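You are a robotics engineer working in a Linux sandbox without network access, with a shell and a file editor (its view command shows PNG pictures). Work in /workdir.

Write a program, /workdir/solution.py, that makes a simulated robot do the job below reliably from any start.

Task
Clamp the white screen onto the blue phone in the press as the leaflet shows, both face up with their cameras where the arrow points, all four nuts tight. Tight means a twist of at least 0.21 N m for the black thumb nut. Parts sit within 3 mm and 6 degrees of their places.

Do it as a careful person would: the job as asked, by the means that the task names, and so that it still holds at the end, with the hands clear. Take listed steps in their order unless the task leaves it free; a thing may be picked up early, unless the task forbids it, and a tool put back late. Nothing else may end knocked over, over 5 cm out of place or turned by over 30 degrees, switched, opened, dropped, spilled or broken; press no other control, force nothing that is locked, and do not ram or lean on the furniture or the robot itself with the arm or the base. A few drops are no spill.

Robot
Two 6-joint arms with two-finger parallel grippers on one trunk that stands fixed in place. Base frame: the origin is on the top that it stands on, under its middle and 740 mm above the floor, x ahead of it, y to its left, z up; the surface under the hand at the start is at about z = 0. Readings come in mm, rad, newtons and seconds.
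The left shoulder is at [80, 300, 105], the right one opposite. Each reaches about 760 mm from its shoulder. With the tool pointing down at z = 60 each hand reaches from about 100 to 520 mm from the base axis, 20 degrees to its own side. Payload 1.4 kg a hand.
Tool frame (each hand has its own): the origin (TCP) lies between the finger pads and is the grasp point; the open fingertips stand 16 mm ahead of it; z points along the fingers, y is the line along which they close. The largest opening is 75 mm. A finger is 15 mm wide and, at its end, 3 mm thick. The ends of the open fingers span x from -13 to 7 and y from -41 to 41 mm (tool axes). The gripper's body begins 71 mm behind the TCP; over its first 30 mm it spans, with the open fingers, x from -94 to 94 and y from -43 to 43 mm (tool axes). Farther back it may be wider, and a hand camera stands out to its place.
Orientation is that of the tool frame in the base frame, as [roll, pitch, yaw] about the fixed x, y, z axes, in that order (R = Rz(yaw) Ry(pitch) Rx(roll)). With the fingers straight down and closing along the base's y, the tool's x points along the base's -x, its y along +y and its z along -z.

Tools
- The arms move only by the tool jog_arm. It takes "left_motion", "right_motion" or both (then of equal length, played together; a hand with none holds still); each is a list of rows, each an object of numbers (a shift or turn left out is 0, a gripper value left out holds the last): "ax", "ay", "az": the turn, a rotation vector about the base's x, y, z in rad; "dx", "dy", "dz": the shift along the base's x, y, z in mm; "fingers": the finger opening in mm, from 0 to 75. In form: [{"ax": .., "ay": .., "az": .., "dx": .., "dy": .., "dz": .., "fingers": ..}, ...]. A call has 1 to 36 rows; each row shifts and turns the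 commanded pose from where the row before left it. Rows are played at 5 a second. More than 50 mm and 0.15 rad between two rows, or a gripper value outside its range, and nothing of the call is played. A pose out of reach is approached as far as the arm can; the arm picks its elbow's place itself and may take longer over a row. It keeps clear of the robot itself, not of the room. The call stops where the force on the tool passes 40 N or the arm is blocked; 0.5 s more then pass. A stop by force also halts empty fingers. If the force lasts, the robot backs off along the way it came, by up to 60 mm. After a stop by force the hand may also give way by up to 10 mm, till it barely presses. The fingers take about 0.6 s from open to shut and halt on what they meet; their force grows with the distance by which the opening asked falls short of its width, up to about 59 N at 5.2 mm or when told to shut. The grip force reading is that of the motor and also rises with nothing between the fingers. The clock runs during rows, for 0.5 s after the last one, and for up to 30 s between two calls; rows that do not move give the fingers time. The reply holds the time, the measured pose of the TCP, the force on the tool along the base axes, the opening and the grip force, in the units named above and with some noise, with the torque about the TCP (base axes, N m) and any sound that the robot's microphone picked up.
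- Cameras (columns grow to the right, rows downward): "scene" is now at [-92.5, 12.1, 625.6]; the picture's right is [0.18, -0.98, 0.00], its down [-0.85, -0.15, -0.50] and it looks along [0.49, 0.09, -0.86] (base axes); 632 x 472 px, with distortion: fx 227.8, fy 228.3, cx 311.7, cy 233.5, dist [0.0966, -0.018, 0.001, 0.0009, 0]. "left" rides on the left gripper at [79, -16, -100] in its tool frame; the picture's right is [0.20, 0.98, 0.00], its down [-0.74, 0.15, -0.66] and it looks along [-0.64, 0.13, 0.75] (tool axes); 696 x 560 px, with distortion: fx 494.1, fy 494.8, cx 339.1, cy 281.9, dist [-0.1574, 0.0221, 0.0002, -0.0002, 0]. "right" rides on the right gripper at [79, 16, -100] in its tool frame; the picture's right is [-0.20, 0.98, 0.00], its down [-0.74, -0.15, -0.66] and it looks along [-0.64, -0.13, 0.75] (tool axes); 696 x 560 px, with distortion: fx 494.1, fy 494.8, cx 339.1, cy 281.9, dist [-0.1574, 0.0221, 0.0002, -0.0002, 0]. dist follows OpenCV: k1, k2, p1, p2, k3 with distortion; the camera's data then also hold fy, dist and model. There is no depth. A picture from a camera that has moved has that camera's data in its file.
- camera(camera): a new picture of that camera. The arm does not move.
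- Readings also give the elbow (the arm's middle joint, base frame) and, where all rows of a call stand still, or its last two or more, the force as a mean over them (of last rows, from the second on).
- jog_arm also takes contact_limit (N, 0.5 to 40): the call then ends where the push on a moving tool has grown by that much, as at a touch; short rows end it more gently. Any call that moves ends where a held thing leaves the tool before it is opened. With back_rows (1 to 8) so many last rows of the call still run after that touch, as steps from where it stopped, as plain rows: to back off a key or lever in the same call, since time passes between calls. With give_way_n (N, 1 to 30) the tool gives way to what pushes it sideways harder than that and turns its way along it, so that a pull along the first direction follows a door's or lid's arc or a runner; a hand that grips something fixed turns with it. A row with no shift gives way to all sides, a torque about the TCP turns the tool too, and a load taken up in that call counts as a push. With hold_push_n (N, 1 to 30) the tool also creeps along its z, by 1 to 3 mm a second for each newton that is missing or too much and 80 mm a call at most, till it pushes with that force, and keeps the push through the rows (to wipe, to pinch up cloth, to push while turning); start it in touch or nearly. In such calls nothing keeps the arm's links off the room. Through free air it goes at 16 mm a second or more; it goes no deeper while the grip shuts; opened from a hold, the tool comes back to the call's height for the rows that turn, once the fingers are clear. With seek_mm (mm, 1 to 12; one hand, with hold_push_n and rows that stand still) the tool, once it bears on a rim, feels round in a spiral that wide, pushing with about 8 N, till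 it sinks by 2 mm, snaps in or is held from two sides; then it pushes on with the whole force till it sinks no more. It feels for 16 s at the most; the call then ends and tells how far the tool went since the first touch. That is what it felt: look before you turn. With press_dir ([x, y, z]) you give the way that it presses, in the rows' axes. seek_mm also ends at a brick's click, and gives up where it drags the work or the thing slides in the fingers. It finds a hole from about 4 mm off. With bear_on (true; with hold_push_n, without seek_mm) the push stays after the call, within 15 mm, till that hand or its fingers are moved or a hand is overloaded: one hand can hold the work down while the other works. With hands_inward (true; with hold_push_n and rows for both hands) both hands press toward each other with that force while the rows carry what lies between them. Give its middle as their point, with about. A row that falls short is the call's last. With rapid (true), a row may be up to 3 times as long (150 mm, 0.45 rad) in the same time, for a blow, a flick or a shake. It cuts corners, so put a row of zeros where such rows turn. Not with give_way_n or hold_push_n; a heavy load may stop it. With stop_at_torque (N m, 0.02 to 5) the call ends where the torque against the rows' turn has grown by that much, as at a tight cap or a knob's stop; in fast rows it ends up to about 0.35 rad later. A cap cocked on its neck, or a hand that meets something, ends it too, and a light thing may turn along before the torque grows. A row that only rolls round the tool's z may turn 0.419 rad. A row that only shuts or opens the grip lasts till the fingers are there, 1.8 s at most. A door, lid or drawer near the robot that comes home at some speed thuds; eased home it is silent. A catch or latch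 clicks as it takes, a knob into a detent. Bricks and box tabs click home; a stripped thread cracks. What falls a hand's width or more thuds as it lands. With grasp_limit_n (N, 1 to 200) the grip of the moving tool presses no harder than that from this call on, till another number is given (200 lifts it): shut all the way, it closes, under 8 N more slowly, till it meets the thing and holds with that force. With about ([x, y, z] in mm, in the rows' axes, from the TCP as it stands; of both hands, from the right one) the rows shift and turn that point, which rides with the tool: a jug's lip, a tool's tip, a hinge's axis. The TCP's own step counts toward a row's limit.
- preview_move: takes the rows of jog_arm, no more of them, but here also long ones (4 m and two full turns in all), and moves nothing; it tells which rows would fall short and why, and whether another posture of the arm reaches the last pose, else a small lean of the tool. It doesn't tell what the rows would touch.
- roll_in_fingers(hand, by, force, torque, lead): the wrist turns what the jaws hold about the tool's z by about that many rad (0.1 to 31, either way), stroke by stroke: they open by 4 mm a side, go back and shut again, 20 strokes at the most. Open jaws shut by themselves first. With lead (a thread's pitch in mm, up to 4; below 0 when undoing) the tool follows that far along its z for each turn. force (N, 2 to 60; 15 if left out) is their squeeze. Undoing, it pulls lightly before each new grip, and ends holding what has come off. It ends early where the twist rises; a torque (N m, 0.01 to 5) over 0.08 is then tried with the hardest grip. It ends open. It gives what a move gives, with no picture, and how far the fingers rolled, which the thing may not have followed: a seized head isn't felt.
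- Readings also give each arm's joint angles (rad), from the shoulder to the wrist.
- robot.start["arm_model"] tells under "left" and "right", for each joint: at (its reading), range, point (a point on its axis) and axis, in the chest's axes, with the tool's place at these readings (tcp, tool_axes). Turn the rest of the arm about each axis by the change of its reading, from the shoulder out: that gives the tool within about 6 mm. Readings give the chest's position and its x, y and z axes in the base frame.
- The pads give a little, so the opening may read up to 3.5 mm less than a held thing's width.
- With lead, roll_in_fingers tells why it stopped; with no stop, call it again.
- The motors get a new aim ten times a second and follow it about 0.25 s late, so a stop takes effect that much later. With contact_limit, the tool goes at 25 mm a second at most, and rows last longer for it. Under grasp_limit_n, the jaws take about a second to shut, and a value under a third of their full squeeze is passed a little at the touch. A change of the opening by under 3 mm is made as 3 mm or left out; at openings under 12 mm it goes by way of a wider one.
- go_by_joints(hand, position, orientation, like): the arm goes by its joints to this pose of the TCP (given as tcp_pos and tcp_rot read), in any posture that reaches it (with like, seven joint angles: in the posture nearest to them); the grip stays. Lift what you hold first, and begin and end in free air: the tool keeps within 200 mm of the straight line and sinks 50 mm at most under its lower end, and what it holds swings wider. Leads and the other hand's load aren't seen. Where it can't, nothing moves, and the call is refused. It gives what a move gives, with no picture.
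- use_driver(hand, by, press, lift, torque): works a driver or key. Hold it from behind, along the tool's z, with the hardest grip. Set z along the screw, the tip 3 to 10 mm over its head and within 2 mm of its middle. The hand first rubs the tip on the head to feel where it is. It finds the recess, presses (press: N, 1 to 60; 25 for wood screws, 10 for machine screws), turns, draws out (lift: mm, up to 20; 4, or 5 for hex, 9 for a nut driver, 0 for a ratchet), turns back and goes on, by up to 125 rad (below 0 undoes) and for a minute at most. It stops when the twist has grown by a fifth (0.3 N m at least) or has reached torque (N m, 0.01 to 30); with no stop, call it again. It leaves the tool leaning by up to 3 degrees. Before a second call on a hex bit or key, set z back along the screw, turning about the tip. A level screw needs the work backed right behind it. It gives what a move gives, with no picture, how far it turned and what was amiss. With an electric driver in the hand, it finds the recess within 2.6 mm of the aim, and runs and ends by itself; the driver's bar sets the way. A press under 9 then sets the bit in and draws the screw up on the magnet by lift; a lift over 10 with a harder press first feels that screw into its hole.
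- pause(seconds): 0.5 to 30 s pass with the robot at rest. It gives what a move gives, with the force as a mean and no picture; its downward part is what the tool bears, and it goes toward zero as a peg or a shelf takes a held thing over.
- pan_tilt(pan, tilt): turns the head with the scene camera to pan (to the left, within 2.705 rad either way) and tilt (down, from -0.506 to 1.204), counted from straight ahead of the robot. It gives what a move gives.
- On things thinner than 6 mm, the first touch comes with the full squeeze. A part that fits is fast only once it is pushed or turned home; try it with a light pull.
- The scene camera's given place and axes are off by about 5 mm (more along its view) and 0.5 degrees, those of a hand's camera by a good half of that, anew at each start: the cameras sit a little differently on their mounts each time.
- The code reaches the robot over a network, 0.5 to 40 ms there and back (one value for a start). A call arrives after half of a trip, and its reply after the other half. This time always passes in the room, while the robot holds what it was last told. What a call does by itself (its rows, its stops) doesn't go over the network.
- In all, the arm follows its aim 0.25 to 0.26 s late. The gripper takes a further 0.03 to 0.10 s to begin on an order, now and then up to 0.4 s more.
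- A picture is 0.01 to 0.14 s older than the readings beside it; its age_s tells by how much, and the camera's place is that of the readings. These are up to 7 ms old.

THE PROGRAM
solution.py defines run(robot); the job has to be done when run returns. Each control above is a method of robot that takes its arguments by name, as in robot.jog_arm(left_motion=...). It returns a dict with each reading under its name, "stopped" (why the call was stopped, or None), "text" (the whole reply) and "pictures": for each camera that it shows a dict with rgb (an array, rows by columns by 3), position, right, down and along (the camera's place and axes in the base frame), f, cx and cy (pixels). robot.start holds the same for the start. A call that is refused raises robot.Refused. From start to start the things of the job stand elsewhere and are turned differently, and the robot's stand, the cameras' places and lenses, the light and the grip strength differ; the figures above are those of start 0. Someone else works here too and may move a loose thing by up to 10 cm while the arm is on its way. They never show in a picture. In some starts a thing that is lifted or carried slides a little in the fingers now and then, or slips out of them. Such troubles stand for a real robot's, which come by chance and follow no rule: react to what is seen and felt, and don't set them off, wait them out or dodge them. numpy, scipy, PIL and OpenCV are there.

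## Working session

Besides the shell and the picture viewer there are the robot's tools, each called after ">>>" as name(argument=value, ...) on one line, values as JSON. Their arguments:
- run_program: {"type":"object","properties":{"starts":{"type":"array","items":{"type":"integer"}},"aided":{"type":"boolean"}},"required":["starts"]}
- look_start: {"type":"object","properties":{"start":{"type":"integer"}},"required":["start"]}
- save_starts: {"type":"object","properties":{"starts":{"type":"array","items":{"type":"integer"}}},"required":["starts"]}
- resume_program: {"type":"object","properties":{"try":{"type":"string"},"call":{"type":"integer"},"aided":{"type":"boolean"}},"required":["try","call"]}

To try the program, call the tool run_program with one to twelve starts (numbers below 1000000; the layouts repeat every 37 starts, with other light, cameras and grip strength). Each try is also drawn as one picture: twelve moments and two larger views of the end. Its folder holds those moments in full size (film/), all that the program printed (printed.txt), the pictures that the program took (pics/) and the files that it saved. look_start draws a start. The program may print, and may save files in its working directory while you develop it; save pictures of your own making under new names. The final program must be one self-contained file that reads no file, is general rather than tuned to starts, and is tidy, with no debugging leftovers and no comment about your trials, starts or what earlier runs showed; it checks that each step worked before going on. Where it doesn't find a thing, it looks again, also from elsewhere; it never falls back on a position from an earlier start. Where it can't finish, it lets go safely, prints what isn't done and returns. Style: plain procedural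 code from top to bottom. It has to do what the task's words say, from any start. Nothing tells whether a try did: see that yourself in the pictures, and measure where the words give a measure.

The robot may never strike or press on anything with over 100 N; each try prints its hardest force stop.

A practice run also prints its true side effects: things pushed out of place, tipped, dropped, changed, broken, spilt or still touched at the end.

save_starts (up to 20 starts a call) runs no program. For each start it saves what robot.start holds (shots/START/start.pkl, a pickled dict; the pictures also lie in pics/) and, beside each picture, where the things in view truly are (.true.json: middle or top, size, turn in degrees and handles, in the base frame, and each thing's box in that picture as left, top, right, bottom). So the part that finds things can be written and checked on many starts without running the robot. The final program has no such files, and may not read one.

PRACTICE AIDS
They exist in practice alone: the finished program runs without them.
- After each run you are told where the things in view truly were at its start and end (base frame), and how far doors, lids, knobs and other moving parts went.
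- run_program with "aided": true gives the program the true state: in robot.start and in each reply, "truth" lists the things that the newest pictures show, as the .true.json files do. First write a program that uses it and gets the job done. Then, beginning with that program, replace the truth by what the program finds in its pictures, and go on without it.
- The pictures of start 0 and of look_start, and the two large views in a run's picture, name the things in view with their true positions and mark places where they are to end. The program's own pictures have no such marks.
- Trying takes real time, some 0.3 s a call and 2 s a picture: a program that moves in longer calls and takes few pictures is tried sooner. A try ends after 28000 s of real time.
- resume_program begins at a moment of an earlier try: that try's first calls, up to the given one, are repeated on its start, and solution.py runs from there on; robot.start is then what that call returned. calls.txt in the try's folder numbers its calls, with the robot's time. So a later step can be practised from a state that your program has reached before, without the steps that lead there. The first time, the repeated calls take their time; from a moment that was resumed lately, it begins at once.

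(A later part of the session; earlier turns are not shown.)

```bash
cd /workdir && cat src/60_plan.py src/80_main.py
```

```text
# ---------------------------------------------------------------- choosing grips
# A grip is the tool's pose in the part's frame. A seat names a grip: the point (x, y) between the pads, and the
# tool's yaw, its lean about the line along which it closes, and its roll. Goals are poses of a part.

NEVER = 1e6
PAD_POINT = np.array([-1.5, 0, 11])
LEANS = (0, 0.13, 0.26, 0.39, 0.52, 0.62, 0.7, 0.77, -0.13, -0.26, -0.39, -0.5)
ROLLS = (0.1, -0.1, 0.2, -0.2, 0.28, -0.28)
TIP_HEIGHT = {"screen": 1.5, "plate": 15.0}
SHOVE_GAP = 68


def slots_of(kind):
    """The places of the parts of a kind, in the press's frame."""
    if kind == "stop":
        return [flat(*pin, SLAB_TOP, -k * np.pi / 2) for k, pin in enumerate(PINS)]
    if kind in ROUND:
        return [flat(*post, 39.6 if kind == "spring" else 59) for post in POSTS]
    return [flat(0, 0, {"phone": SLAB_TOP, "screen": 22, "pad": 24, "plate": 33.4}[kind])]


def free_slots(kind):
    taken = [part["slot"] for part in S["parts"] if part["kind"] == kind and part["placed"]]
    return [k for k in range(KINDS[kind]["count"]) if k not in taken]


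def alike(kind, goal):
    """All poses that are as good as this one."""
    count = 24 if kind in ROUND else 2 if kind in ("pad", "plate") else 1
    return np.array([goal @ flat(0, 0, 0, a) for a in np.arange(count) * 2 * np.pi / count])


def tips_of(gap):
    return np.array([(x, side * (gap / 2 + y), 16.1) for side in (1, -1) for x in (-6.6, 5.8) for y in (0, 2.8)])


def on_press(part):
    return bool((np.abs(apply(inv(press_pose()), part["T"][:3, 3])[:2]) < (120, 60)).all())


def on_side(part):
    return abs(part["T"][2, 2]) < 0.5


def lowest_of(part):
    kind = KINDS[part["kind"]]
    return corners_of(part["T"], kind["low"] + (1, 1, 0), kind["high"] - (1, 1, 0))[:, 2].min()


def grip_at(seat, gap, height):
    """The grip for a seat, with the lowest fingertip at a height."""
    x, y, yaw, lean, roll = seat
    R = turn([0, 0, yaw]) @ turn([roll, 0, 0]) @ aimed(0, lean)
    grip = pose((x, y, 0) - R @ PAD_POINT, R)
    return lifted(grip, height - apply(grip, tips_of(gap))[:, 2].min())


def tool_on(part, seat):
    """The tool's pose for taking a part by a seat; the fingertips stay above what the part rests on."""
    width, height = KINDS[part["kind"]]["width"], TIP_HEIGHT.get(part["kind"], 2.5)
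    tool = part["T"] @ grip_at(seat, width, height)
    return lifted(tool, max(0, lowest_of(part) + min(height, 2.5) - apply(tool, tips_of(width))[:, 2].min()))


def seats_for(part, rolls):
    """The ways to take a part, and what speaks against each."""
    kind = part["kind"]
    if kind == "stop":
        spots = [(-2, -6.5, 0), (-2, -6.5, np.pi), (-6.5, -2, np.pi / 2), (-6.5, -2, -np.pi / 2)]
    elif kind in ROUND or kind == "plate":
        spots = [(0, 0, a) for a in np.arange(24) * np.pi / 12]
    else:
        spots = [(x, 0, a) for x in (0, -14, 14, -26, 26) for a in (0, np.pi)]
    leans = LEANS + ((0.85,) if kind == "plate" else ())
    seats = np.array([(*spot, lean, roll) for spot in spots for lean in leans for roll in rolls])
    off_middle = (seats[:, 0] / 16) ** 2 * (kind != "stop")
    return seats, 3 * np.abs(seats[:, 3]) + 4 * seats[:, 3] ** 4 + off_middle + 60 * seats[:, 4] ** 2


def backed(tools, height):
    """Tool poses drawn up by a height, and a little back where they lean."""
    tools, way = tools.copy(), UP - tools[..., :3, 2]
    tools[..., :3, 3] += height * way / way[..., 2:]
    return tools


def cost_of(hand, stages, gap, boxes, least=0.0):
    """What speaks against taking the tool through the stages; each stage holds a pose for every choice."""
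    q = joints_of(hand, np.array(stages))
    room = leeway(hand, q).min(0)
    cost, good = np.full(len(room), NEVER), np.flatnonzero(room > 0.05)
    if len(good):
        clear = clearance(hand, q[:, good].reshape(-1, 6), gripper_balls(hand, gap), boxes, 8)
        clear = clear.reshape(len(stages), -1).min(0)
        cost[good] = np.where(clear > least, 6 * np.maximum(0.35 - room[good], 0) + (8 - clear) ** 2 / 14, NEVER)
    return cost


def cost_of_failures(hand, part, tools):
    """Speaks against tool poses that are like those that have failed on this part."""
    cost = np.zeros(len(tools))
    for failed_hand, failed in part["failed"]:
        unlike = 2 * np.linalg.norm((tools - failed)[:, :3, :3], axis=(1, 2))
        cost += 3 * (failed_hand == hand) * np.exp(-unlike - np.linalg.norm((tools - failed)[:, :3, 3], axis=1) / 25)
    return cost


def hover_height(goal):
    return max(POST_TOP + 12 - goal[2, 3], 14) if goal[2, 3] > 5 else 35


def best_goal(hand, part, grip, goal, boxes, least=0.0):
    """For a part held by this grip: the cost of the best of the alike goals, and that goal."""
    goals, high = alike(part["kind"], goal), hover_height(goal)
    stages = [lifted(goals @ grip, h) for h in (4 if part["kind"] == "screen" else 1.5, high / 3, high)]
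    cost = cost_of(hand, stages, KINDS[part["kind"]]["width"] + 6, boxes, least)
    return cost.min(), goals[np.argmin(cost)]


def pick_options(hand, part, rolls=(0,)):
    """The seats by which a hand can take a part: cost, seat and opening, the best first."""
    seats, dislike = seats_for(part, rolls)
    tools, boxes = np.array([tool_on(part, seat) for seat in seats]), obstacles(hand, [part])
    gaps = np.minimum(KINDS[part["kind"]]["width"] + np.array([16, 10, 6, 4]), 75)
    stages = [backed(tools, h) for h in (0, 14, 40)]
    costs = np.array([cost_of(hand, stages, gap, boxes) + extra for gap, extra in zip(gaps, (0, 0.8, 2.5, 4))])
    cost = costs.min(0) + dislike + cost_of_failures(hand, part, tools)
    return [(cost[k], seats[k], gaps[np.argmin(costs[:, k])]) for k in np.argsort(cost) if cost[k] < NEVER]


def direct_plan(part, goal, options):
    """The best way to take a part to a goal in one grip, given each hand's options."""
    best = dict(cost=NEVER)
    for hand in HANDS:
        boxes, tried = obstacles(hand, [part]), set()
        for cost, seat, gap in options[hand]:
            cost += 0.3 * S["parked"][hand]
            if cost < best["cost"] and not (part["kind"] in ROUND and tuple(seat[3:]) in tried):
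                tried.add(tuple(seat[3:]))
                cost += best_goal(hand, part, inv(part["T"]) @ tool_on(part, seat), goal, boxes)[0]
                if cost < best["cost"]:
                    best = dict(cost=cost, hand=hand, seat=seat, gap=gap, goal=goal, part=part, tool=tool_on)
    return best


def free_spots(part):
    """Poses in which a part may lie on the bench with room all round, the handiest first."""
    kind, draw = KINDS[part["kind"]], np.random.default_rng(0)
    spots = np.array([flat(x, y, 0, a) for x, y, a in draw.uniform((110, -480, -np.pi), (520, 480, np.pi), (3000, 3))])
    outline = [(x, y, 4) for x in np.linspace(kind["low"][0], kind["high"][0], 2 + int(kind["high"][0] / 12))
               for y in np.linspace(kind["low"][1], kind["high"][1], 2 + int(kind["high"][1] / 12))]
    X = np.array(outline) @ np.swapaxes(spots[:, :3, :3], 1, 2) + spots[:, None, :3, 3]
    room = np.full(len(spots), 40.0)
    for into, half, margin in obstacles(HANDS[0], [part]) + [box(press_pose() @ T, *STAND) for T in STANDS]:
        room = np.minimum(room, np.linalg.norm(np.maximum(np.abs(apply(into, X)) - half, 0), axis=-1).min(1) - margin)
    far = np.linalg.norm(spots[:, :3, 3] - (press_pose()[:3, 3] + part["T"][:3, 3]) / 2, axis=1)
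    return spots[room > 12][np.argsort((far - 6 * room)[room > 12])]


def relay_plan(part, goal):
    """The best way to lay a part down where it can be taken better; a small one may be taken askew for that."""
    best, found = dict(cost=NEVER), 0
    rolls = (0,) + ROLLS * (KINDS[part["kind"]]["count"] > 1)
    options = {hand: pick_options(hand, part, rolls)[:30] for hand in HANDS}
    for spot in free_spots(part)[:250]:
        first = direct_plan(part, spot, options)
        if first["cost"] < best["cost"]:
            kept, part["T"] = part["T"], spot
            first["cost"] += direct_plan(part, goal, {hand: pick_options(hand, part) for hand in HANDS})["cost"]
            part["T"] = kept
            found += first["cost"] < NEVER
            best = min(best, first, key=lambda plan: plan["cost"])
        if found == 8:
            break
    return dict(best, slot=None)


def leans_on_stand(part):
    """Whether a phone or a screen has slid off its stand, so that one long edge is on the bench."""
    return part["kind"] in ("phone", "screen") and abs(part["T"][2, 1]) > 0.14 and lowest_of(part) < 5


def tool_beside(part, seat):
    """The tool's pose with one finger just outside the low edge of a leaning part; seat[1] is the room left there."""
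    x, room, yaw, lean, _ = seat
    kind, side = KINDS[part["kind"]], np.sign(part["T"][2, 1])
    edge = apply(part["T"], (x, -side * kind["high"][1], kind["high"][2]))
    grip = grip_at((0, side * (SHOVE_GAP / 2 - room), yaw, lean, 0.04 * side * np.cos(yaw)), SHOVE_GAP, 1.5)
    return flat(*edge[:2], lowest_of(part), yaw_of(part["T"])) @ grip


def shove_of(part):
    """The shift up its own slope that brings a leaning part's middle well over its stand."""
    slope = part["T"][2, 1]
    return pose(part["T"][:3, 1] * np.sign(slope) * min(STAND[1][2] / abs(slope) - 15, 40))


def shove_plan(part):
    """The best way to slide a leaning part back onto its stand."""
    best = dict(cost=NEVER)
    seats = np.array([(x, room, yaw, lean, 0) for x in (0, -12, 12, -24, 24, -36, 36) for room in (4, 2.5, 1.2)
                      for yaw in (0, np.pi) for lean in LEANS])
    tools = np.array([tool_beside(part, seat) for seat in seats])
    stages = [backed(T, h) for T in (tools, shove_of(part) @ tools) for h in (0, 14, 40)]
    for hand in HANDS:
        cost = cost_of(hand, stages, SHOVE_GAP, obstacles(hand, [part]), -1) + cost_of_failures(hand, part, tools)
        cost += 5 * np.abs(seats[:, 3]) + (seats[:, 0] / 18) ** 2 + 5 / seats[:, 1]
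        if cost.min() < best["cost"]:
            best = dict(cost=cost.min(), hand=hand, seat=seats[np.argmin(cost)], gap=SHOVE_GAP, part=part, tool=tool_beside)
    return best


def plan_for(kind):
    """Which loose part of a kind goes next, to which slot, and how."""
    parts, slots = loose(kind), free_slots(kind)
    goals = [press_pose() @ slots_of(kind)[k] for k in slots]
    plans = []
    for part in parts:
        options = {hand: pick_options(hand, part) for hand in HANDS}
        plans.append([direct_plan(part, goal, options) for goal in goals])
    costs = np.array([[min(plan["cost"], 20) for plan in row] for row in plans])
    for i, j in sorted(zip(*linear_sum_assignment(costs)), key=lambda pair: costs[pair]):
        part, plan = parts[i], dict(plans[i][j], slot=slots[j])
        if leans_on_stand(part) and (kind == "screen" or plan["cost"] > 5):
            shove = shove_plan(part)
            if shove["cost"] < NEVER:
                return shove
        if plan["cost"] > (NEVER - 1 if kind == "screen" else 9):
            plan = min(plan, relay_plan(part, goals[j]), key=lambda p: p["cost"] + 2 * (p["slot"] is None))
        if plan["cost"] < NEVER:
            return plan
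    return None

# ---------------------------------------------------------------- the job


def count_placed(kind):
    return sum(part["kind"] == kind and part["placed"] for part in S["parts"])


def forget(part, near):
    S["parts"] = [other for other in S["parts"] if other is not part]
    S["last seen"] = near


def get_rid_of_load(hand):
    """Lays down what the hand still holds, or notes that it has lost it."""
    part = S["held"]
    if not holds(hand):
        forget(part, tool_of(hand)[:3, 3] * (1, 1, 0))
        return let_go(hand, 75)
    rise(hand)
    return any(lay_down(hand, spot) for spot in free_spots(part)[:300])


def fit_one(kind):
    """Makes one attempt to bring a part of this kind to its place."""
    if lacking([kind]):
        search([kind], S.get("last seen"), 20)
    plan = plan_for(kind) if loose(kind) else None
    if plan is None:
        for part in loose(kind):
            forget(part, middle_of(part))
    elif plan["tool"] is tool_beside:
        shove(plan)
    elif take(plan):
        hand, part = plan["hand"], plan["part"]
        if not (lay_down(hand, plan["goal"]) if plan["slot"] is None else any(put(plan) for _ in range(3))):
            get_rid_of_load(hand)
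        elif part["placed"]:
            let_go(hand, KINDS[kind]["width"] + 7)
            check_place(hand, part)


def do_kind(kind):
    for _ in range(6 + 3 * KINDS[kind]["count"]):
        if count_placed(kind) < KINDS[kind]["count"]:
            fit_one(kind)
    return count_placed(kind) == KINDS[kind]["count"]


def do_job():
    """Does the steps in their order; gives what is left undone."""
    if not get_ready():
        return "all of it: the press was not found"
    for k, kind in enumerate(KINDS):
        if not do_kind(kind):
            return "putting in place: " + ", ".join(list(KINDS)[k:]) + "; tightening the nuts"
    return None if tighten_nuts() else "tightening the nuts"


def run(robot):
    S.clear()
    S.update(robot=robot, reply=robot.start)
    undone = do_job()
    for hand in HANDS if S["mount"] else ():
        park(hand)
    print("Not done: " + undone if undone else "Done: the screen is clamped on the phone and all four nuts are tight.")
```

```bash
cd /workdir && cat src/65_handle.py src/70_screw.py
```

```text
# ---------------------------------------------------------------- taking a part


def refit(view, part, prior, shift, changes=(np.eye(4),)):
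    """Fits a part near where it is thought to be, trying each of these changes to its pose."""
    model = KINDS[part["kind"]]["model"]
    if part is S["held"] and part["kind"] in SOFT:
        model = narrowed(model, min((gap_of(view["hand"]) + SOFT[part["kind"]]) / KINDS[part["kind"]]["width"], 1))
    reaches = (8, 6, 4, 3, 2, 2) if shift > 10 else (5, 4, 3, 2, 2)
    return best_fit(view, model, [part["T"] @ change for change in changes], prior, shift, reaches, in_the_way(part))


def see_lying(view, part, doubt):
    """Improves the pose of a loose part; tells whether it is still there."""
    slant = 2 if part["kind"] in ("phone", "screen") or on_press(part) else 0.4
    prior = spread(doubt, doubt, doubt / 2, slant, slant, 0.1 if part["kind"] in ROUND else doubt)
    if on_side(part):
        prior = spread(doubt, doubt, doubt, doubt, doubt, 0.1)
    scale = view["f"] / np.linalg.norm(view["cam"][:3, 3] - part["T"][:3, 3])
    turns = (0, np.pi) if part["kind"] == "screen" and doubt > 5 else (0,)
    found = refit(view, part, prior, int(2 * doubt * scale), [flat(0, 0, 0, a) for a in turns])
    if found["match"] < 0.62 or found["length"] < 60:
        return False
    part.update(T=found["T"], worth=1)
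    return True


def see_held(view):
    """Finds how the held part sits in the fingers, trying ever greater slips; tells whether it was seen."""
    part, tool = S["held"], tool_of(view["hand"])
    kind, pads = part["kind"], S["grip"] @ pose(PAD_POINT)
    part["T"], G = tool @ inv(S["grip"]), carried(inv(pads))
    roll = {"spring": 8, "nut": 2, "stop": 2, "screen": 2}.get(kind, 0.6)
    best = dict(match=0.0)
    for doubt, pitches in ((2, [0]), (5, [0, -0.15, 0.15]), (9, [0, -0.3, 0.3, -0.6, 0.6, -0.9, 0.9, -1.2, 1.2])):
        prior = G.T @ spread(doubt, 0.4, doubt, roll, 1.5 * doubt, doubt if kind == "plate" else 0.6) @ G
        found = refit(view, part, prior, 5 * doubt, [pads @ pose(R=turn([0, a, 0])) @ inv(pads) for a in pitches])
        best = found if found["match"] > best["match"] + 0.05 else best
        if best["match"] > 0.72:
            break
    if best["match"] < 0.55:
        return False
    part["T"], S["grip"] = best["T"], inv(best["T"]) @ tool
    return True


def free_height(hand, tool, lift, least):
    """How far a tool pose must be lifted to be clear for a journey."""
    boxes, balls = obstacles(hand, passing=True), np.vstack([gripper_balls(hand, 75), load_balls()])
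    heights = least + np.arange(0, 80, 10)
    q = joints_of(hand, np.array([lift(tool, h) for h in heights]))
    return heights[np.argmax(np.where(leeway(hand, q) > 0.02, clearance(hand, q, balls, boxes, 9), -99))]


def rise(hand, least=25):
    """Lifts the tool clear; a part that it holds on the press comes straight off the posts first."""
    first = 12 if S["held"] is None else max(12, on_press(S["held"]) * (POST_TOP + 3 - (tool_of(hand) @ inv(S["grip"]))[2, 3]))
    tool = lifted(tool_of(hand), first)
    stopped = move(hand, [tool, backed(tool, free_height(hand, tool, backed, max(least - first, 0)))], step=15)
    allow_for_lag(hand)
    return not stopped


def holds(hand):
    return -9 < gap_of(hand) - KINDS[S["held"]["kind"]]["width"] < 3


def grip_on(hand, part, meant):
    """The grip after the fingers have shut and drawn the part into their middle."""
    if part["kind"] in ROUND:
        part["T"] = part["T"] @ flat(0, 0, 0, yaw_of(inv(part["T"]) @ meant @ pose(R=DOWN)))
    return inv(part["T"]) @ meant @ stepped(step_of(inv(meant) @ tool_of(hand)) * (1, 0, 1, 0, 1, 0))


def approach(plan):
    """Brings the open fingers down at the plan's part; gives the pose that they were meant to reach, or None."""
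    hand, part, seat, tool_at_part = plan["hand"], plan["part"], plan["seat"], plan["tool"]
    kind, planned, tool = KINDS[part["kind"]], part["T"], tool_at_part(part, seat)
    part["failed"].append((hand, tool))
    if not travel(hand, backed(tool, free_height(hand, tool, backed, 45)), plan["gap"]):
        return None
    view = look(hand)
    learn_from_press(view)
    for other in S["parts"]:
        if other is not part and not other["placed"] and np.linalg.norm(middle_of(other) - middle_of(part)) < 130:
            see_lying(view, other, 5)
    if not see_lying(view, part, 6):
        forget(part, planned[:3, 3])
        note_parts(view)
        return None
    shift, angle = gap_between(planned, part["T"])
    stages = [backed(tool_at_part(part, seat)[None], h) for h in (0, 14)]
    if shift > 15 or angle > 0.3 or cost_of(hand, stages, plan["gap"], obstacles(hand, [part]), -1.5)[0] == NEVER:
        part["failed"] = part["failed"][:-1] if shift > 2 else part["failed"]
        return None
    top = corners_of(part["T"], kind["low"], kind["high"])[:, 2].max() + 28 * (part["kind"] == "plate")
    over = top - apply(tool_at_part(part, seat), tips_of(plan["gap"]))[:, 2].min()
    settle(hand, backed(tool_at_part(part, seat), over + 4), 2, 3)
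    if see_lying(look(hand), part, 2):
        tool = tool_at_part(part, seat)
        settle(hand, backed(tool, over + 2), 1.2, 3)
        move(hand, [tool], step=6)
        if np.linalg.norm(way_between(tool_of(hand), tool)[:3]) > 1.5:
            allow_for_lag(hand)
            move(hand, [tool], step=6)
        if way_between(tool, tool_of(hand))[2] < 3.5:
            if part["kind"] == "screen":
                move(hand, [lifted(tool, -4.5)], step=2)
            return tool
    rise(hand)
    return None


def take(plan):
    """Picks up the plan's part and lifts it; tells whether the hand has it."""
    hand, part, tool = plan["hand"], plan["part"], approach(plan)
    if tool is None:
        return False
    set_fingers(hand, 0, KINDS[part["kind"]]["squeeze"], rest=2)
    S["held"], S["grip"] = part, grip_on(hand, part, tool)
    if not holds(hand):
        let_go(hand, plan["gap"])
        return False
    if not (rise(hand) and holds(hand) and see_held(look(hand))):
        get_rid_of_load(hand)
        return False
    return True


def shove(plan):
    """Takes a leaning part by its edges and slides it up onto its stand, where it tips flat."""
    hand, part, tool = plan["hand"], plan["part"], approach(plan)
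    if tool is not None:
        set_fingers(hand, 0, KINDS[part["kind"]]["squeeze"], rest=2)
        if gap_of(hand) > 45:
            shift = shove_of(part)
            move(hand, [lifted(tool, 2), shift @ lifted(tool, 2)], step=5)
            part["T"] = flat(*(shift @ part["T"])[:2, 3], STAND[1][2] - 1, yaw_of(part["T"]))
        else:
            move(hand, [lifted(tool, 6)])
        let_go(hand, SHOVE_GAP)


def let_go(hand, gap):
    set_fingers(hand, gap, rest=2)
    S["held"] = None
    return rise(hand)


# ---------------------------------------------------------------- putting a part in its place

# How far above its place a part first meets what guides it.
ENTRY = {"stop": 12, "phone": 14, "screen": 6, "pad": 4, "plate": 34.6, "spring": 28.4, "nut": 9}
NUDGES = [(0, 0), (0, 0), (0, 0), (0, 0), (1.2, 0), (-1.2, 0), (0, 1.2), (0, -1.2)]


def see_press(hand):
    """Looks at the held part and at the press; gives the press's pose as the hand sees it, or None without the part."""
    view = look(hand)
    if not (holds(hand) and see_held(view)):
        return None
    found = learn_from_press(view)
    return press_pose() if found is None else found["T"]


def height_over(hand, goal):
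    return (tool_of(hand) @ inv(S["grip"]))[2, 3] - goal[2, 3]


def lower_in(hand, goal):
    """Lowers the held part to its goal, feeling first whether it enters; tells whether it got there."""
    kind = S["held"]["kind"]
    if kind == "screen":
        goal = lifted(goal, max(0, 22 - apply(goal @ S["grip"], tips_of(59))[:, 2].min()))
    tool, first = goal @ S["grip"], max(ENTRY[kind] - (5.5 if kind == "spring" else 7), 0)
    if move(hand, [lifted(tool, first)], step=3) or (kind == "spring" and not see_held(look(hand))):
        return False
    if height_over(hand, goal) > first + (3 if kind == "spring" else 3.8):
        return False
    tool = lifted(tool, (goal @ S["grip"] - tool)[2, 3])
    stopped = move(hand, [lifted(tool, -1.5)], step=5)
    if not stopped and height_over(hand, goal) > 2:
        stopped = move(hand, [lifted(tool, -4)], step=3)
    return not stopped and height_over(hand, goal) < 2.5


def put(plan):
    """Carries the held part to its slot and lowers it in, unless it slips on the way; tells whether it went in."""
    hand, part, grip = plan["hand"], S["held"], S["grip"]
    entry = ENTRY[part["kind"]]
    cost, goal = best_goal(hand, part, grip, press_pose() @ slots_of(part["kind"])[plan["slot"]], obstacles(hand), -2)
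    slot = inv(press_pose()) @ goal
    if cost >= NEVER or not holds(hand) or not travel(hand, lifted(goal, hover_height(goal)) @ grip):
        return False
    for k, nudge in enumerate(NUDGES):
        press = see_press(hand)
        shift, angle = gap_between(grip, S["grip"])
        if press is None or shift > 4 or angle > 0.12:
            break
        goal = press @ slot @ flat(*nudge)
        if k == 0:
            settle(hand, lifted(goal, entry + 9) @ S["grip"], 2, 4)
            continue
        settle(hand, lifted(goal, entry + 3) @ S["grip"], 0.8, 4)
        if lower_in(hand, goal):
            part.update(T=press_pose() @ slot, placed=True, slot=plan["slot"])
            return True
        move(hand, [lifted(tool_of(hand), entry + 5 - height_over(hand, goal))], step=6)
        allow_for_lag(hand)
    rise(hand, 12)
    return False


def lay_down(hand, spot):
    """Lays the held part on a free spot of the bench."""
    part = S["held"]
    cost, goal = best_goal(hand, part, S["grip"], spot, obstacles(hand))
    tool = goal @ S["grip"]
    if cost >= NEVER or not travel(hand, lifted(tool, free_height(hand, tool, lifted, 35))):
        return False
    move(hand, [lifted(tool, 10)], step=15)
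    move(hand, [lifted(tool, -8)], step=4, contact_limit=7)
    part["T"] = tool_of(hand) @ inv(S["grip"])
    part.update(T=flat(*part["T"][:2, 3], min(part["T"][2, 3], 0), yaw_of(part["T"])), failed=[])
    let_go(hand, min(KINDS[part["kind"]]["width"] + 12, 75))
    return True


def check_place(hand, part):
    """Looks whether a part is in its slot; if it is not, the part counts as loose again."""
    for again in (False, True):
        if again:
            rise(hand, 40)
        view = look(hand)
        press = learn_from_press(view)
        found = refit(view, part, spread(3, 3, 3, 3, 3, 0.1 if part["kind"] in ROUND else 3), 25 if again else 10)
        if found["match"] > 0.5:
            seen = press_pose() @ inv(press["T"]) @ found["T"] if press else found["T"]
            shift, angle = gap_between(part["T"], seen)
            if shift < 2.6 and angle < np.radians(6 if part["kind"] in ROUND else 4):
                return
    part["placed"] = False
    if found["match"] > 0.6:
        part["T"] = seen
    else:
        forget(part, part["T"][:3, 3])

# ---------------------------------------------------------------- screwing the nuts down
# A stance is a hand, its grip on a nut, and the angles about the post at which its strokes begin and end.

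PITCH = 1.25
SNUG = 52.0  # the height at which a nut is just clear of its spring
TOUCH, TIGHT = 0.17, 0.45  # N m as read: well over the 0.21 that is asked, as the reading includes the joints' friction


def round_nut(nut, grip, angles):
    return np.array([flat(*nut["T"][:3, 3], a) @ grip for a in angles])


def best_stance(nut):
    """The stance that gives long strokes with little lean, or None."""
    best, angles = dict(worth=-NEVER), np.arange(48) * np.pi / 24
    for hand in HANDS:
        boxes = obstacles(hand, [nut])
        for lean in (0, 0.1, 0.2, 0.3, 0.4, 0.52):
            grip = inv(nut["T"]) @ tool_on(nut, (0, 0, 0, lean, 0))
            tools = round_nut(nut, grip, angles)
            good = (cost_of(hand, [tools], 42, boxes) < NEVER) & (leeway(hand, joints_of(hand, tools)) > 0.08)
            good &= np.abs(joints_of(hand, tools)[:, 5]) < 1.85
            count, first = max((np.argmin(np.roll(good, -k)), k) for k in range(len(good)))
            end, span = angles[first], angles[max(count - 1, 0)]
            way_in = cost_of(hand, [backed(round_nut(nut, grip, [end + span / 2]), 92 - nut["T"][2, 3])], 44, boxes)[0]
            worth = span - 3 * lean - 0.3 * S["parked"][hand]
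            if span > 0.7 and way_in < NEVER and worth > best["worth"]:
                best = dict(worth=worth, hand=hand, nut=nut, grip=grip, lean=lean, begin=end + span, end=end, middle=end + span / 2)
    return best if "hand" in best else None


def see_nut(hand, nut):
    """Measures where a nut is on its post."""
    view = look(hand)
    learn_from_press(view)
    found = refit(view, nut, spread(0.7, 0.7, 4, 1, 1, 0.1), 14)
    if found["match"] > 0.6:
        nut["T"] = flat(*found["T"][:3, 3])


def come_to_nut(nut):
    """Brings open fingers round a nut on its post; gives the stance, or None."""
    stance = best_stance(nut)
    if stance is None:
        return None
    hand, grip, middle = stance["hand"], stance["grip"], [stance["middle"]]
    if not travel(hand, backed(round_nut(nut, grip, middle)[0], 92 - nut["T"][2, 3]), 44):
        return None
    settle(hand, backed(round_nut(nut, grip, middle)[0], 15), 1.5, 2)
    see_nut(hand, nut)
    return stance if settle(hand, round_nut(nut, grip, middle)[0], 1, 3) else None


def angle_of(stance):
    return stance["middle"] + wrap(yaw_of(tool_of(stance["hand"]) @ inv(stance["grip"])) - stance["middle"])


def swing(stance, to, fingers, **options):
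    """Sets the fingers, then turns the tool about the nut to an angle."""
    at = angle_of(stance)
    quick = stance["lean"] < 0.15 and abs(to - at) > 1
    angles = np.linspace(at, to, 2 + int(abs(to - at) / (0.4 if quick else 0.14)))[1:]
    return move(stance["hand"], round_nut(stance["nut"], stance["grip"], angles), fingers, wait=1, rapid=quick, **options)


def swing_open(stance, to):
    """Takes the twist off, opens the fingers and turns to an angle."""
    hand = stance["hand"]
    if twist_on(hand) > 0.2:
        move(hand, round_nut(stance["nut"], stance["grip"], [angle_of(stance)]))
    if swing(stance, to, 40):
        swing(stance, to, 40)
    allow_for_lag(hand)


def twist_on(hand):
    """The torque against the tool's roll, as it acts about the post."""
    along = tool_of(hand)[:3, 2]
    return S["reply"][hand + "_wrist_torque"] @ along / along[2]


def turn_nut(nut, most, until):
    """Turns a nut by so much at most, or until the twist is reached; notes the turn and the twist.

    Long ways are made in long strokes with a light grip; under load the steps are short.
    """
    stance, running = come_to_nut(nut), most > 5
    step = 4 if running else 0.12 if nut.get("twist", 0) > TOUCH else 0.35
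    nut.update(turned=0.0, twist=0.0)
    if stance is None:
        return
    hand = stance["hand"]
    for _ in range(60):
        if angle_of(stance) - stance["end"] < (0.6 if running else 0.15):
            swing_open(stance, stance["begin"])
        before = angle_of(stance)
        to = max(before - min(step, most - nut["turned"] + 0.05), stance["end"])
        stopped = swing(stance, to, 0, grasp_limit_n=20 if running else 200)
        if gap_of(hand) < 26:
            break
        turned = before - angle_of(stance)
        nut.update(turned=nut["turned"] + turned, twist=twist_on(hand), T=lifted(nut["T"], -PITCH * turned / (2 * np.pi)))
        if stopped or nut["twist"] > until or nut["turned"] > most - 0.1:
            break
        step = step if running else 0.12 if nut["twist"] > TOUCH else 0.35
    swing_open(stance, stance["middle"])
    if running:
        see_nut(hand, nut)
    rise(hand, 30)


def tighten_nuts():
    """Runs the nuts down, then goes round them crosswise until none gives any more; tells whether all are tight."""
    nuts = sorted((part for part in S["parts"] if part["kind"] == "nut"), key=lambda nut: (0, 2, 1, 3).index(nut["slot"]))
    for nut in nuts:
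        for _ in range(4):
            if nut["T"][2, 3] > SNUG + 2.5:
                turn_nut(nut, (nut["T"][2, 3] - SNUG) / PITCH * 2 * np.pi, TOUCH)
    until = TOUCH
    for _ in range(14):
        for nut in nuts:
            turn_nut(nut, 2, until)
        if all(nut["twist"] > TIGHT and nut["turned"] < 0.25 for nut in nuts):
            break
        if sum(nut["twist"] > TOUCH for nut in nuts) > 2:
            until = TIGHT
    return all(nut["twist"] > 0.35 and nut["T"][2, 3] < SNUG + 2.5 for nut in nuts)
```

```bash
cd /workdir && cat src/58_survey.py src/30_fit.py
```

```text
# ---------------------------------------------------------------- searching the bench


def vantage_points(hand):
    """Joint angles from which the hand's camera looks down on the bench."""
    foot = S["arm"][hand]["shoulder"][0] * (1, 1, 0)
    poses = [pose(foot + (r * np.cos(a), r * np.sin(a), z), aimed(a + b, lean, a + b))
             for a in np.arange(-1.8, 1.81, 0.2) for r in (170, 230, 290, 350, 410) for z in (135, 190)
             for b in (-1.4, -0.7, 0, 0.7, 1.4) for lean in (-0.4, -0.1, 0.2)]
    q = joints_of(hand, np.array(poses))
    q = q[leeway(hand, q) > 0.12]
    return q[clearance(hand, q, gripper_balls(hand, 75), fixed_boxes()) > 22]


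def sight(hand, cameras, X):
    """How well the hand's camera sees the points from each of these poses (0 to 1)."""
    way = X - cameras[:, None, :3, 3]
    local, distance = way @ cameras[:, :3, :3], np.linalg.norm(way, axis=-1)
    inside = mask_at(S["lens"][hand]["free"], project(S["lens"][hand], local)) & (local[..., 2] > 0.6 * distance)
    return inside * np.clip((600 - distance) / 250, 0, 1) * np.clip((-way[..., 2] / distance - 0.35) / 0.35, 0, 1)


def outlooks(hand, X):
    """The hand's vantage points, and how well each shows the points."""
    q = S["vantage"][hand]
    cameras = np.array_split(tool_for(hand, q) @ S["mount"][hand], 20)
    return q, np.vstack([sight(hand, some, X).astype(np.float32) for some in cameras])


def go_to_best(hand, q, worth):
    """Takes the hand to the vantage point that is worth most and can be reached; gives its index, or None."""
    for k in np.argsort(-worth)[:40]:
        if worth[k] > 0 and clearance(hand, q[k:k + 1], gripper_balls(hand, 75), obstacles(hand, passing=True))[0] > 12:
            if travel(hand, tool_for(hand, q[k]), 75):
                return k
    return None


def see_leaflet(view):
    """Improves the leaflet's pose with what a hand's picture shows of it."""
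    T, doubt = S["leaflet"], S["leaflet doubt"]
    shift = int(np.clip(2.5 * np.sqrt(np.trace(doubt[:3, :3])), 6, 40))
    found = best_fit(view, LEAFLET, [T], inv(doubt), shift, (9, 6, 4, 3, 2, 2), mean=T)
    if found["match"] > 0.5 and found["length"] > 200:
        noise = inv(found["info"] / 20 + spread(99, 99, 99, 30, 30, 30)) + inv(spread(2, 2, 2, 0.4, 0.4, 0.4))
        gain = doubt @ inv(doubt + noise)
        T = T @ stepped(gain @ step_of(inv(T) @ found["T"]))
        S["leaflet"], S["leaflet doubt"] = flat(*T[:2, 3], 0, yaw_of(T)), doubt - gain @ doubt


def calibrate(hand):
    """Looks at the press from several sides, to learn the arm's errors."""
    q, seen = outlooks(hand, apply(press_pose(), at_height(np.vstack([POSTS, PINS / 2, [(0, 0)]]), SLAB_TOP)))
    worth, good = seen.mean(1), 0
    for _ in range(8):
        k = go_to_best(hand, q, worth)
        if k is None:
            break
        good += learn_from_press(look(hand)) is not None
        if good == 3:
            return True
        worth = worth * (1 - 0.9 * np.exp(-((q - q[k]) ** 2).sum(1) / 1.5))
    return good > 1


def loose(kind):
    return [part for part in S["parts"] if part["kind"] == kind and not part["placed"]]


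def lacking(kinds):
    return [kind for kind in kinds if sum(part["kind"] == kind for part in S["parts"]) < KINDS[kind]["count"]]


def is_gone(view, part):
    """Whether a picture plainly shows the bare bench where the part was."""
    kind = KINDS[part["kind"]]
    X = apply(part["T"], at_height(np.vstack([circle(r, n=8) for r in (5.5, 7)]), kind["high"][2]))
    X = np.vstack([X, apply(part["T"], [(x, 0, kind["high"][2]) for x in np.linspace(kind["low"][0], 0, 8)[2:-2]])])
    uv, eye = pixels_of(view, X), view["cam"][:3, 3]
    if not mask_at(view["free"], uv).all() or not 0 < apply(inv(view["cam"]), X)[0, 2] < 450:
        return False
    if any(hidden_by(model["bodies"], apply(inv(T), X), apply(inv(T), eye)).any() for model, T in in_the_way(part)):
        return False
    return not mask_at(cv2.dilate(coloured(view, kind["colour"]), np.ones((15, 15), np.uint8)), uv).any()


def note_parts(view):
    """Brings the list of loose parts up to date with a picture."""
    spotted = spot_parts(view)
    S["parts"] = [part for part in S["parts"] if part["placed"] or part is S["held"] or not is_gone(view, part)]
    for found in spotted:
        new = dict(kind=found["kind"], T=found["T"], placed=False, failed=[], worth=found["worth"])
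        single = KINDS[found["kind"]]["count"] == 1
        same = [part for part in S["parts"] if (single and part["kind"] == new["kind"])
                or (not part["placed"] and np.linalg.norm(middle_of(part) - middle_of(new)) < 18)]
        if not same:
            S["parts"].append(new)
        elif not same[0]["placed"] and same[0] is not S["held"] and new["worth"] > same[0]["worth"]:
            same[0].update(new)


def middle_of(part):
    kind = KINDS[part["kind"]]
    return apply(part["T"], (kind["low"] + kind["high"]) / 2)


def search(kinds, around=None, views=30):
    """Looks over the bench, first around a point, until all parts of these kinds are known."""
    X = at_height(np.stack(np.meshgrid(np.arange(-60, 800, 30), np.arange(-900, 901, 30)), -1).reshape(-1, 2), 5)
    X = X[on_bench(X) & (np.abs(apply(inv(S["leaflet"]), X)[:, :2] - (0, 100)) > (200, 190)).any(1)]
    centre, radius = (press_pose()[:3, 3], 350) if around is None else (around, 110)
    weight = 1 / (1 + (np.linalg.norm(X - centre, axis=1) / radius) ** 4)
    options = {hand: outlooks(hand, X) for hand in HANDS}
    for _ in range(views):
        if not lacking(kinds):
            break
        worth = {hand: options[hand][1] @ weight * (0.6 if S["parked"][hand] else 1) for hand in HANDS}
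        worth = {hand: w * S["dice"].uniform(0.85, 1, len(w)) for hand, w in worth.items()}
        hand = max(HANDS, key=lambda h: worth[h].max())
        q, seen = options[hand]
        k = go_to_best(hand, q, worth[hand])
        if k is None:
            seen[np.argsort(-worth[hand])[:40]] = 0
            continue
        view = look(hand)
        learn_from_press(view)
        see_leaflet(view)
        note_parts(view)
        hidden = hidden_by(PRESS["bodies"], apply(inv(press_pose()), X), apply(inv(press_pose()), view["cam"][:3, 3]))
        weight = weight * (1 - np.where(hidden, 0.4, 0.9) * seen[k])
        seen[((q - q[k]) ** 2).sum(1) < 0.2] = 0
    return not lacking(kinds)


def find_fixtures():
    """Finds the press and the leaflet with the head's camera, turning the head if it must."""
    view = view_of(S["reply"]["pictures"]["scene"])
    for pan, tilt in ((0, 1.0), (0.4, 0.9), (-0.4, 0.9), (0, 0.75), (None, None)):
        press = find_press(with_grey_table(view, "scene"))
        if press["match"] > 0.4:
            leaflet = find_leaflet(view, press["T"])
            if leaflet["match"] > 0.3:
                begin_filter(press["T"])
                S["leaflet"] = flat(*leaflet["T"][:2, 3], 0, yaw_of(leaflet["T"]))
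                S["leaflet doubt"] = inv(spread(10, 7, 2, 0.5, 0.5, 2))
                return True
        if pan is not None:
            S["reply"] = S["robot"].pan_tilt(pan=pan, tilt=tilt)
            view = snap("scene")
    return False


def get_ready():
    """Finds the press, measures the hands and finds the parts; tells whether the work can begin."""
    S.update(arm={hand: arm_of(S["reply"], hand) for hand in HANDS}, parts=[], held=None, parked=dict.fromkeys(HANDS, False),
             mount={}, table={}, lens={}, vantage={}, dice=np.random.default_rng(0))
    S["home"] = {hand: reading_of(hand) for hand in HANDS}
    S["aim"] = dict(S["home"])
    if not find_fixtures():
        return False
    for hand in HANDS:
        measure_mount(hand)
        S["vantage"][hand] = vantage_points(hand)
    for hand in HANDS:
        park(hand)
    if not all(calibrate(hand) for hand in HANDS):
        return False
    search(KINDS)
    return True
# ---------------------------------------------------------------- fitting models to pictures
# A view is a dict: img, the lens, cam (the camera's pose) and free (the pixels that the gripper leaves free).


def project(view, X):
    z = np.maximum(X[..., 2], 1.0)
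    x, y = X[..., 0] / z, X[..., 1] / z
    k1, k2, p1, p2 = view["dist"][:4]
    r2 = np.minimum(x * x + y * y, 4.0)
    k = 1 + k1 * r2 + k2 * r2 * r2
    return np.stack([view["f"] * (x * k + 2 * p1 * x * y + p2 * (r2 + 2 * x * x)) + view["cx"],
                     view["fy"] * (y * k + p1 * (r2 + 2 * y * y) + 2 * p2 * x * y) + view["cy"]], -1)


def pixels_of(view, X):
    return project(view, apply(inv(view["cam"]), X))


def rays_of(view, uv):
    K = np.array([[view["f"], 0, view["cx"]], [0, view["fy"], view["cy"]], [0, 0, 1]])
    stop = (cv2.TERM_CRITERIA_COUNT, 20, 0)
    xy = cv2.undistortPointsIter(np.asarray(uv, float).reshape(-1, 1, 2), K, view["dist"], None, None, stop)
    return unit(np.c_[xy.reshape(-1, 2), np.ones(len(xy))]) @ view["cam"][:3, :3].T


def on_level(view, uv, z):
    """Where the rays through these pixels meet the height z."""
    d, eye = rays_of(view, uv), view["cam"][:3, 3]
    return eye + d * ((z - eye[2]) / np.minimum(d[:, 2], -1e-3))[:, None]


def mask_at(mask, uv):
    u, v = np.round(uv[..., 0]).astype(int), np.round(uv[..., 1]).astype(int)
    inside = (u >= 2) & (v >= 2) & (u < mask.shape[1] - 2) & (v < mask.shape[0] - 2)
    return inside & (mask[np.where(inside, v, 0), np.where(inside, u, 0)] > 0)


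def hidden_by(bodies, X, eye):
    """Which of the points lie behind one of the convex bodies."""
    hidden = np.zeros(len(X), bool)
    for planes in bodies:
        a, b = X @ planes[:, :3].T + planes[:, 3], planes[:, :3] @ eye + planes[:, 3]
        t = a / np.where(np.abs(a - b) < 1e-9, 1e-9, a - b)
        enter = np.where((a > 0) & (b <= 0), t, 0).max(1)
        leave = np.where((a <= 0) & (b > 0), t, 1).min(1)
        hidden |= (enter < leave) & ~((a > 0) & (b > 0)).any(1)
    return hidden


def visible_edges(view, model, T, others=()):
    """The model's points in sight at pose T: index, pixel, outward normal in the picture, colour and weight."""
    C = inv(view["cam"]) @ T
    eye = inv(C)[:3, 3]
    to_eye = unit(eye - model["X"])
    f, g = (model["f"] * to_eye).sum(1) > 0, (model["g"] * to_eye).sum(1) > 0
    fold = f & g & (model["crease"] > 0)
    i = np.flatnonzero((f != g) | fold | (f & (model["crease"] < 0)))
    X = apply(C, model["X"][i])
    uv = project(view, X)
    keep = (X[:, 2] > 20) & mask_at(view["free"], uv)
    i, X, uv = i[keep], X[keep], uv[keep]
    near = model["X"][i] + 0.15 * model["out"][i] + 0.3 * to_eye[i]
    beyond = near - to_eye[i] * (60 * model["one_colour"] * (f != g)[i])[:, None]
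    keep = ~hidden_by(model["bodies"], beyond, eye)
    for other, S in others:
        rel = inv(S) @ T
        keep &= ~hidden_by(other["bodies"], apply(rel, near), apply(rel, eye))
    i, X, uv = i[keep], X[keep], uv[keep]
    tangent = (project(view, X + 0.1 * model["along"][i] @ C[:3, :3].T) - uv) / 0.1
    normal = unit(tangent[:, ::-1] * (1, -1))
    outward = project(view, X + 0.1 * model["out"][i] @ C[:3, :3].T) - uv
    normal *= np.where((normal * outward).sum(1) < 0, -1, 1)[:, None]
    weight = np.minimum(np.linalg.norm(tangent, axis=1) * model["span"][i] / 4, 2)
    weight *= np.where(fold[i], model["crease"][i], 1)
    return i, uv, normal, model["colour"][i] * ~fold[i, None], weight


def edge_strength(view, uv, normal, colour, reach):
    """For each point, how strongly an edge shows at each pixel from -reach to reach along its normal."""
    s = np.arange(-reach - 2, reach + 3, dtype=np.float32)
    line = uv[:, None] + s[:, None] * normal[:, None]
    side = (normal[:, ::-1] * (1, -1))[:, None]
    profile = 0
    for k in (-1.2, 0, 1.2):
        at = (line + k * side).astype(np.float32)
        profile = profile + cv2.remap(view["img"], at, None, cv2.INTER_LINEAR, borderMode=cv2.BORDER_REPLICATE) / 3
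    slope = (profile[:, :-2] - profile[:, 2:]) / (profile[:, 1:-1].mean(2, keepdims=True) * 0.15 + 100) * 115
    signed = (slope * colour[:, None]).sum(2)
    strength = np.where(colour.any(1)[:, None], signed, np.linalg.norm(slope, axis=2))
    return strength * mask_at(view["free"], line[:, 1:-1])


def find_edges(view, uv, normal, colour, reach):
    """The offset of the likeliest edge along each normal, and how far it can be trusted (0 to 1)."""
    g = edge_strength(view, uv, normal, colour, reach)
    a, b, c = g[:, :-2], g[:, 1:-1], g[:, 2:]
    s = np.arange(-reach, reach + 1)
    peak = (b >= a) & (b > c) & (a != 0) & (c != 0)
    k = np.argmax(np.where(peak, b, 0) * np.exp(-0.7 * (s / reach) ** 2), 1)
    rows = np.arange(len(uv))
    a, b, c, peak = a[rows, k], b[rows, k], c[rows, k], peak[rows, k]
    offset = s[k] + 0.5 * (a - c) / np.minimum(a - 2 * b + c, -1e-6)
    return np.where(peak, offset, 0), peak * np.clip((b - 4) / 14, 0, 1)


def edge_rows(view, C, X, normal):
    """How far each edge point moves along its normal for a small step of the model in its own frame."""
    Xc = apply(C, X)
    uv = project(view, Xc)
    J = np.stack([((project(view, Xc + 0.01 * C[:3, k]) - uv) * normal).sum(1) / 0.01 for k in range(3)], 1)
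    return np.c_[J, np.cross(X, J)]


def spread(*sigma):
    """The information of a pose that is known to so many mm (three) and degrees (three)."""
    return np.diag(1 / np.r_[sigma[:3], np.radians(sigma[3:])] ** 2)


def fit(view, model, T, prior, reaches=(8, 5, 3, 3), others=(), mean=None):
    """Draws the pose T to the picture's edges; prior is the information that ties it to mean (or to T)."""
    mean = T if mean is None else mean
    result = dict(T=T, info=np.zeros((6, 6)), match=0.0, length=0.0)
    for reach in reaches:
        i, uv, normal, colour, weight = visible_edges(view, model, T, others)
        if len(i) < 8:
            break
        offset, trust = find_edges(view, uv, normal, colour, reach)
        J = edge_rows(view, inv(view["cam"]) @ T, model["X"][i], normal)
        off_mean = step_of(inv(T) @ mean)
        d = np.zeros(6)
        for scale in np.geomspace(reach, max(0.5, reach / 6), 6):
            w = weight * trust / (1 + ((offset - J @ d) / scale) ** 2) ** 2
            info = J.T @ (J * w[:, None])
            d = np.linalg.solve(info + prior, J.T @ (w * offset) + prior @ off_mean)
        T = T @ stepped(d)
        hit = weight * trust * (np.abs(offset - J @ d) < np.maximum(1, 0.4 * np.linalg.norm(J[:, :3], axis=1)))
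        result = dict(T=T, info=info, match=hit.sum() / weight.sum(), length=4 * hit.sum())
    return result


def slid_to_edges(view, model, T, shift, others=()):
    """Slides the model over the picture by up to shift pixels; gives how well it lies at best, and its pose."""
    i, uv, normal, colour, weight = visible_edges(view, model, T, others)
    if len(i) < 8:
        return 0.0, T
    if "slopes" not in view:
        soft = cv2.GaussianBlur(view["img"], (0, 0), 1.4)
        view["slopes"] = [cv2.Sobel(soft, -1, *d) / 4 * (view["free"][..., None] > 0) for d in ((1, 0), (0, 1))]
    k = slice(None, None, 1 + len(i) // 250)
    uv, normal, colour, weight = uv[k], normal[k], colour[k], weight[k]
    steps = np.arange(-shift, shift + 1, 2 if shift < 30 else 3)
    grid = np.stack(np.meshgrid(steps, steps), -1).reshape(-1, 2)
    at = (uv[:, None] + grid).astype(np.float32)
    gx, gy = [cv2.remap(g, at, None, cv2.INTER_NEAREST) for g in view["slopes"]]
    slope = -gx * normal[:, None, :1] - gy * normal[:, None, 1:]
    signed = np.einsum("nkc,nc->nk", slope, colour)
    strength = np.where(colour.any(1)[:, None], signed, np.linalg.norm(slope, axis=2))
    score = weight @ np.clip(strength / 20, -0.3, 1) / weight.sum()
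    best = np.argmax(score * (1 - 0.1 * (grid ** 2).sum(1) / max(shift, 1) ** 2))
    distance = np.linalg.norm(apply(T, model["X"][i]).mean(0) - view["cam"][:3, 3])
    before, after = rays_of(view, [uv.mean(0), uv.mean(0) + grid[best]])
    return score[best], pose((after - before) * distance) @ T
```

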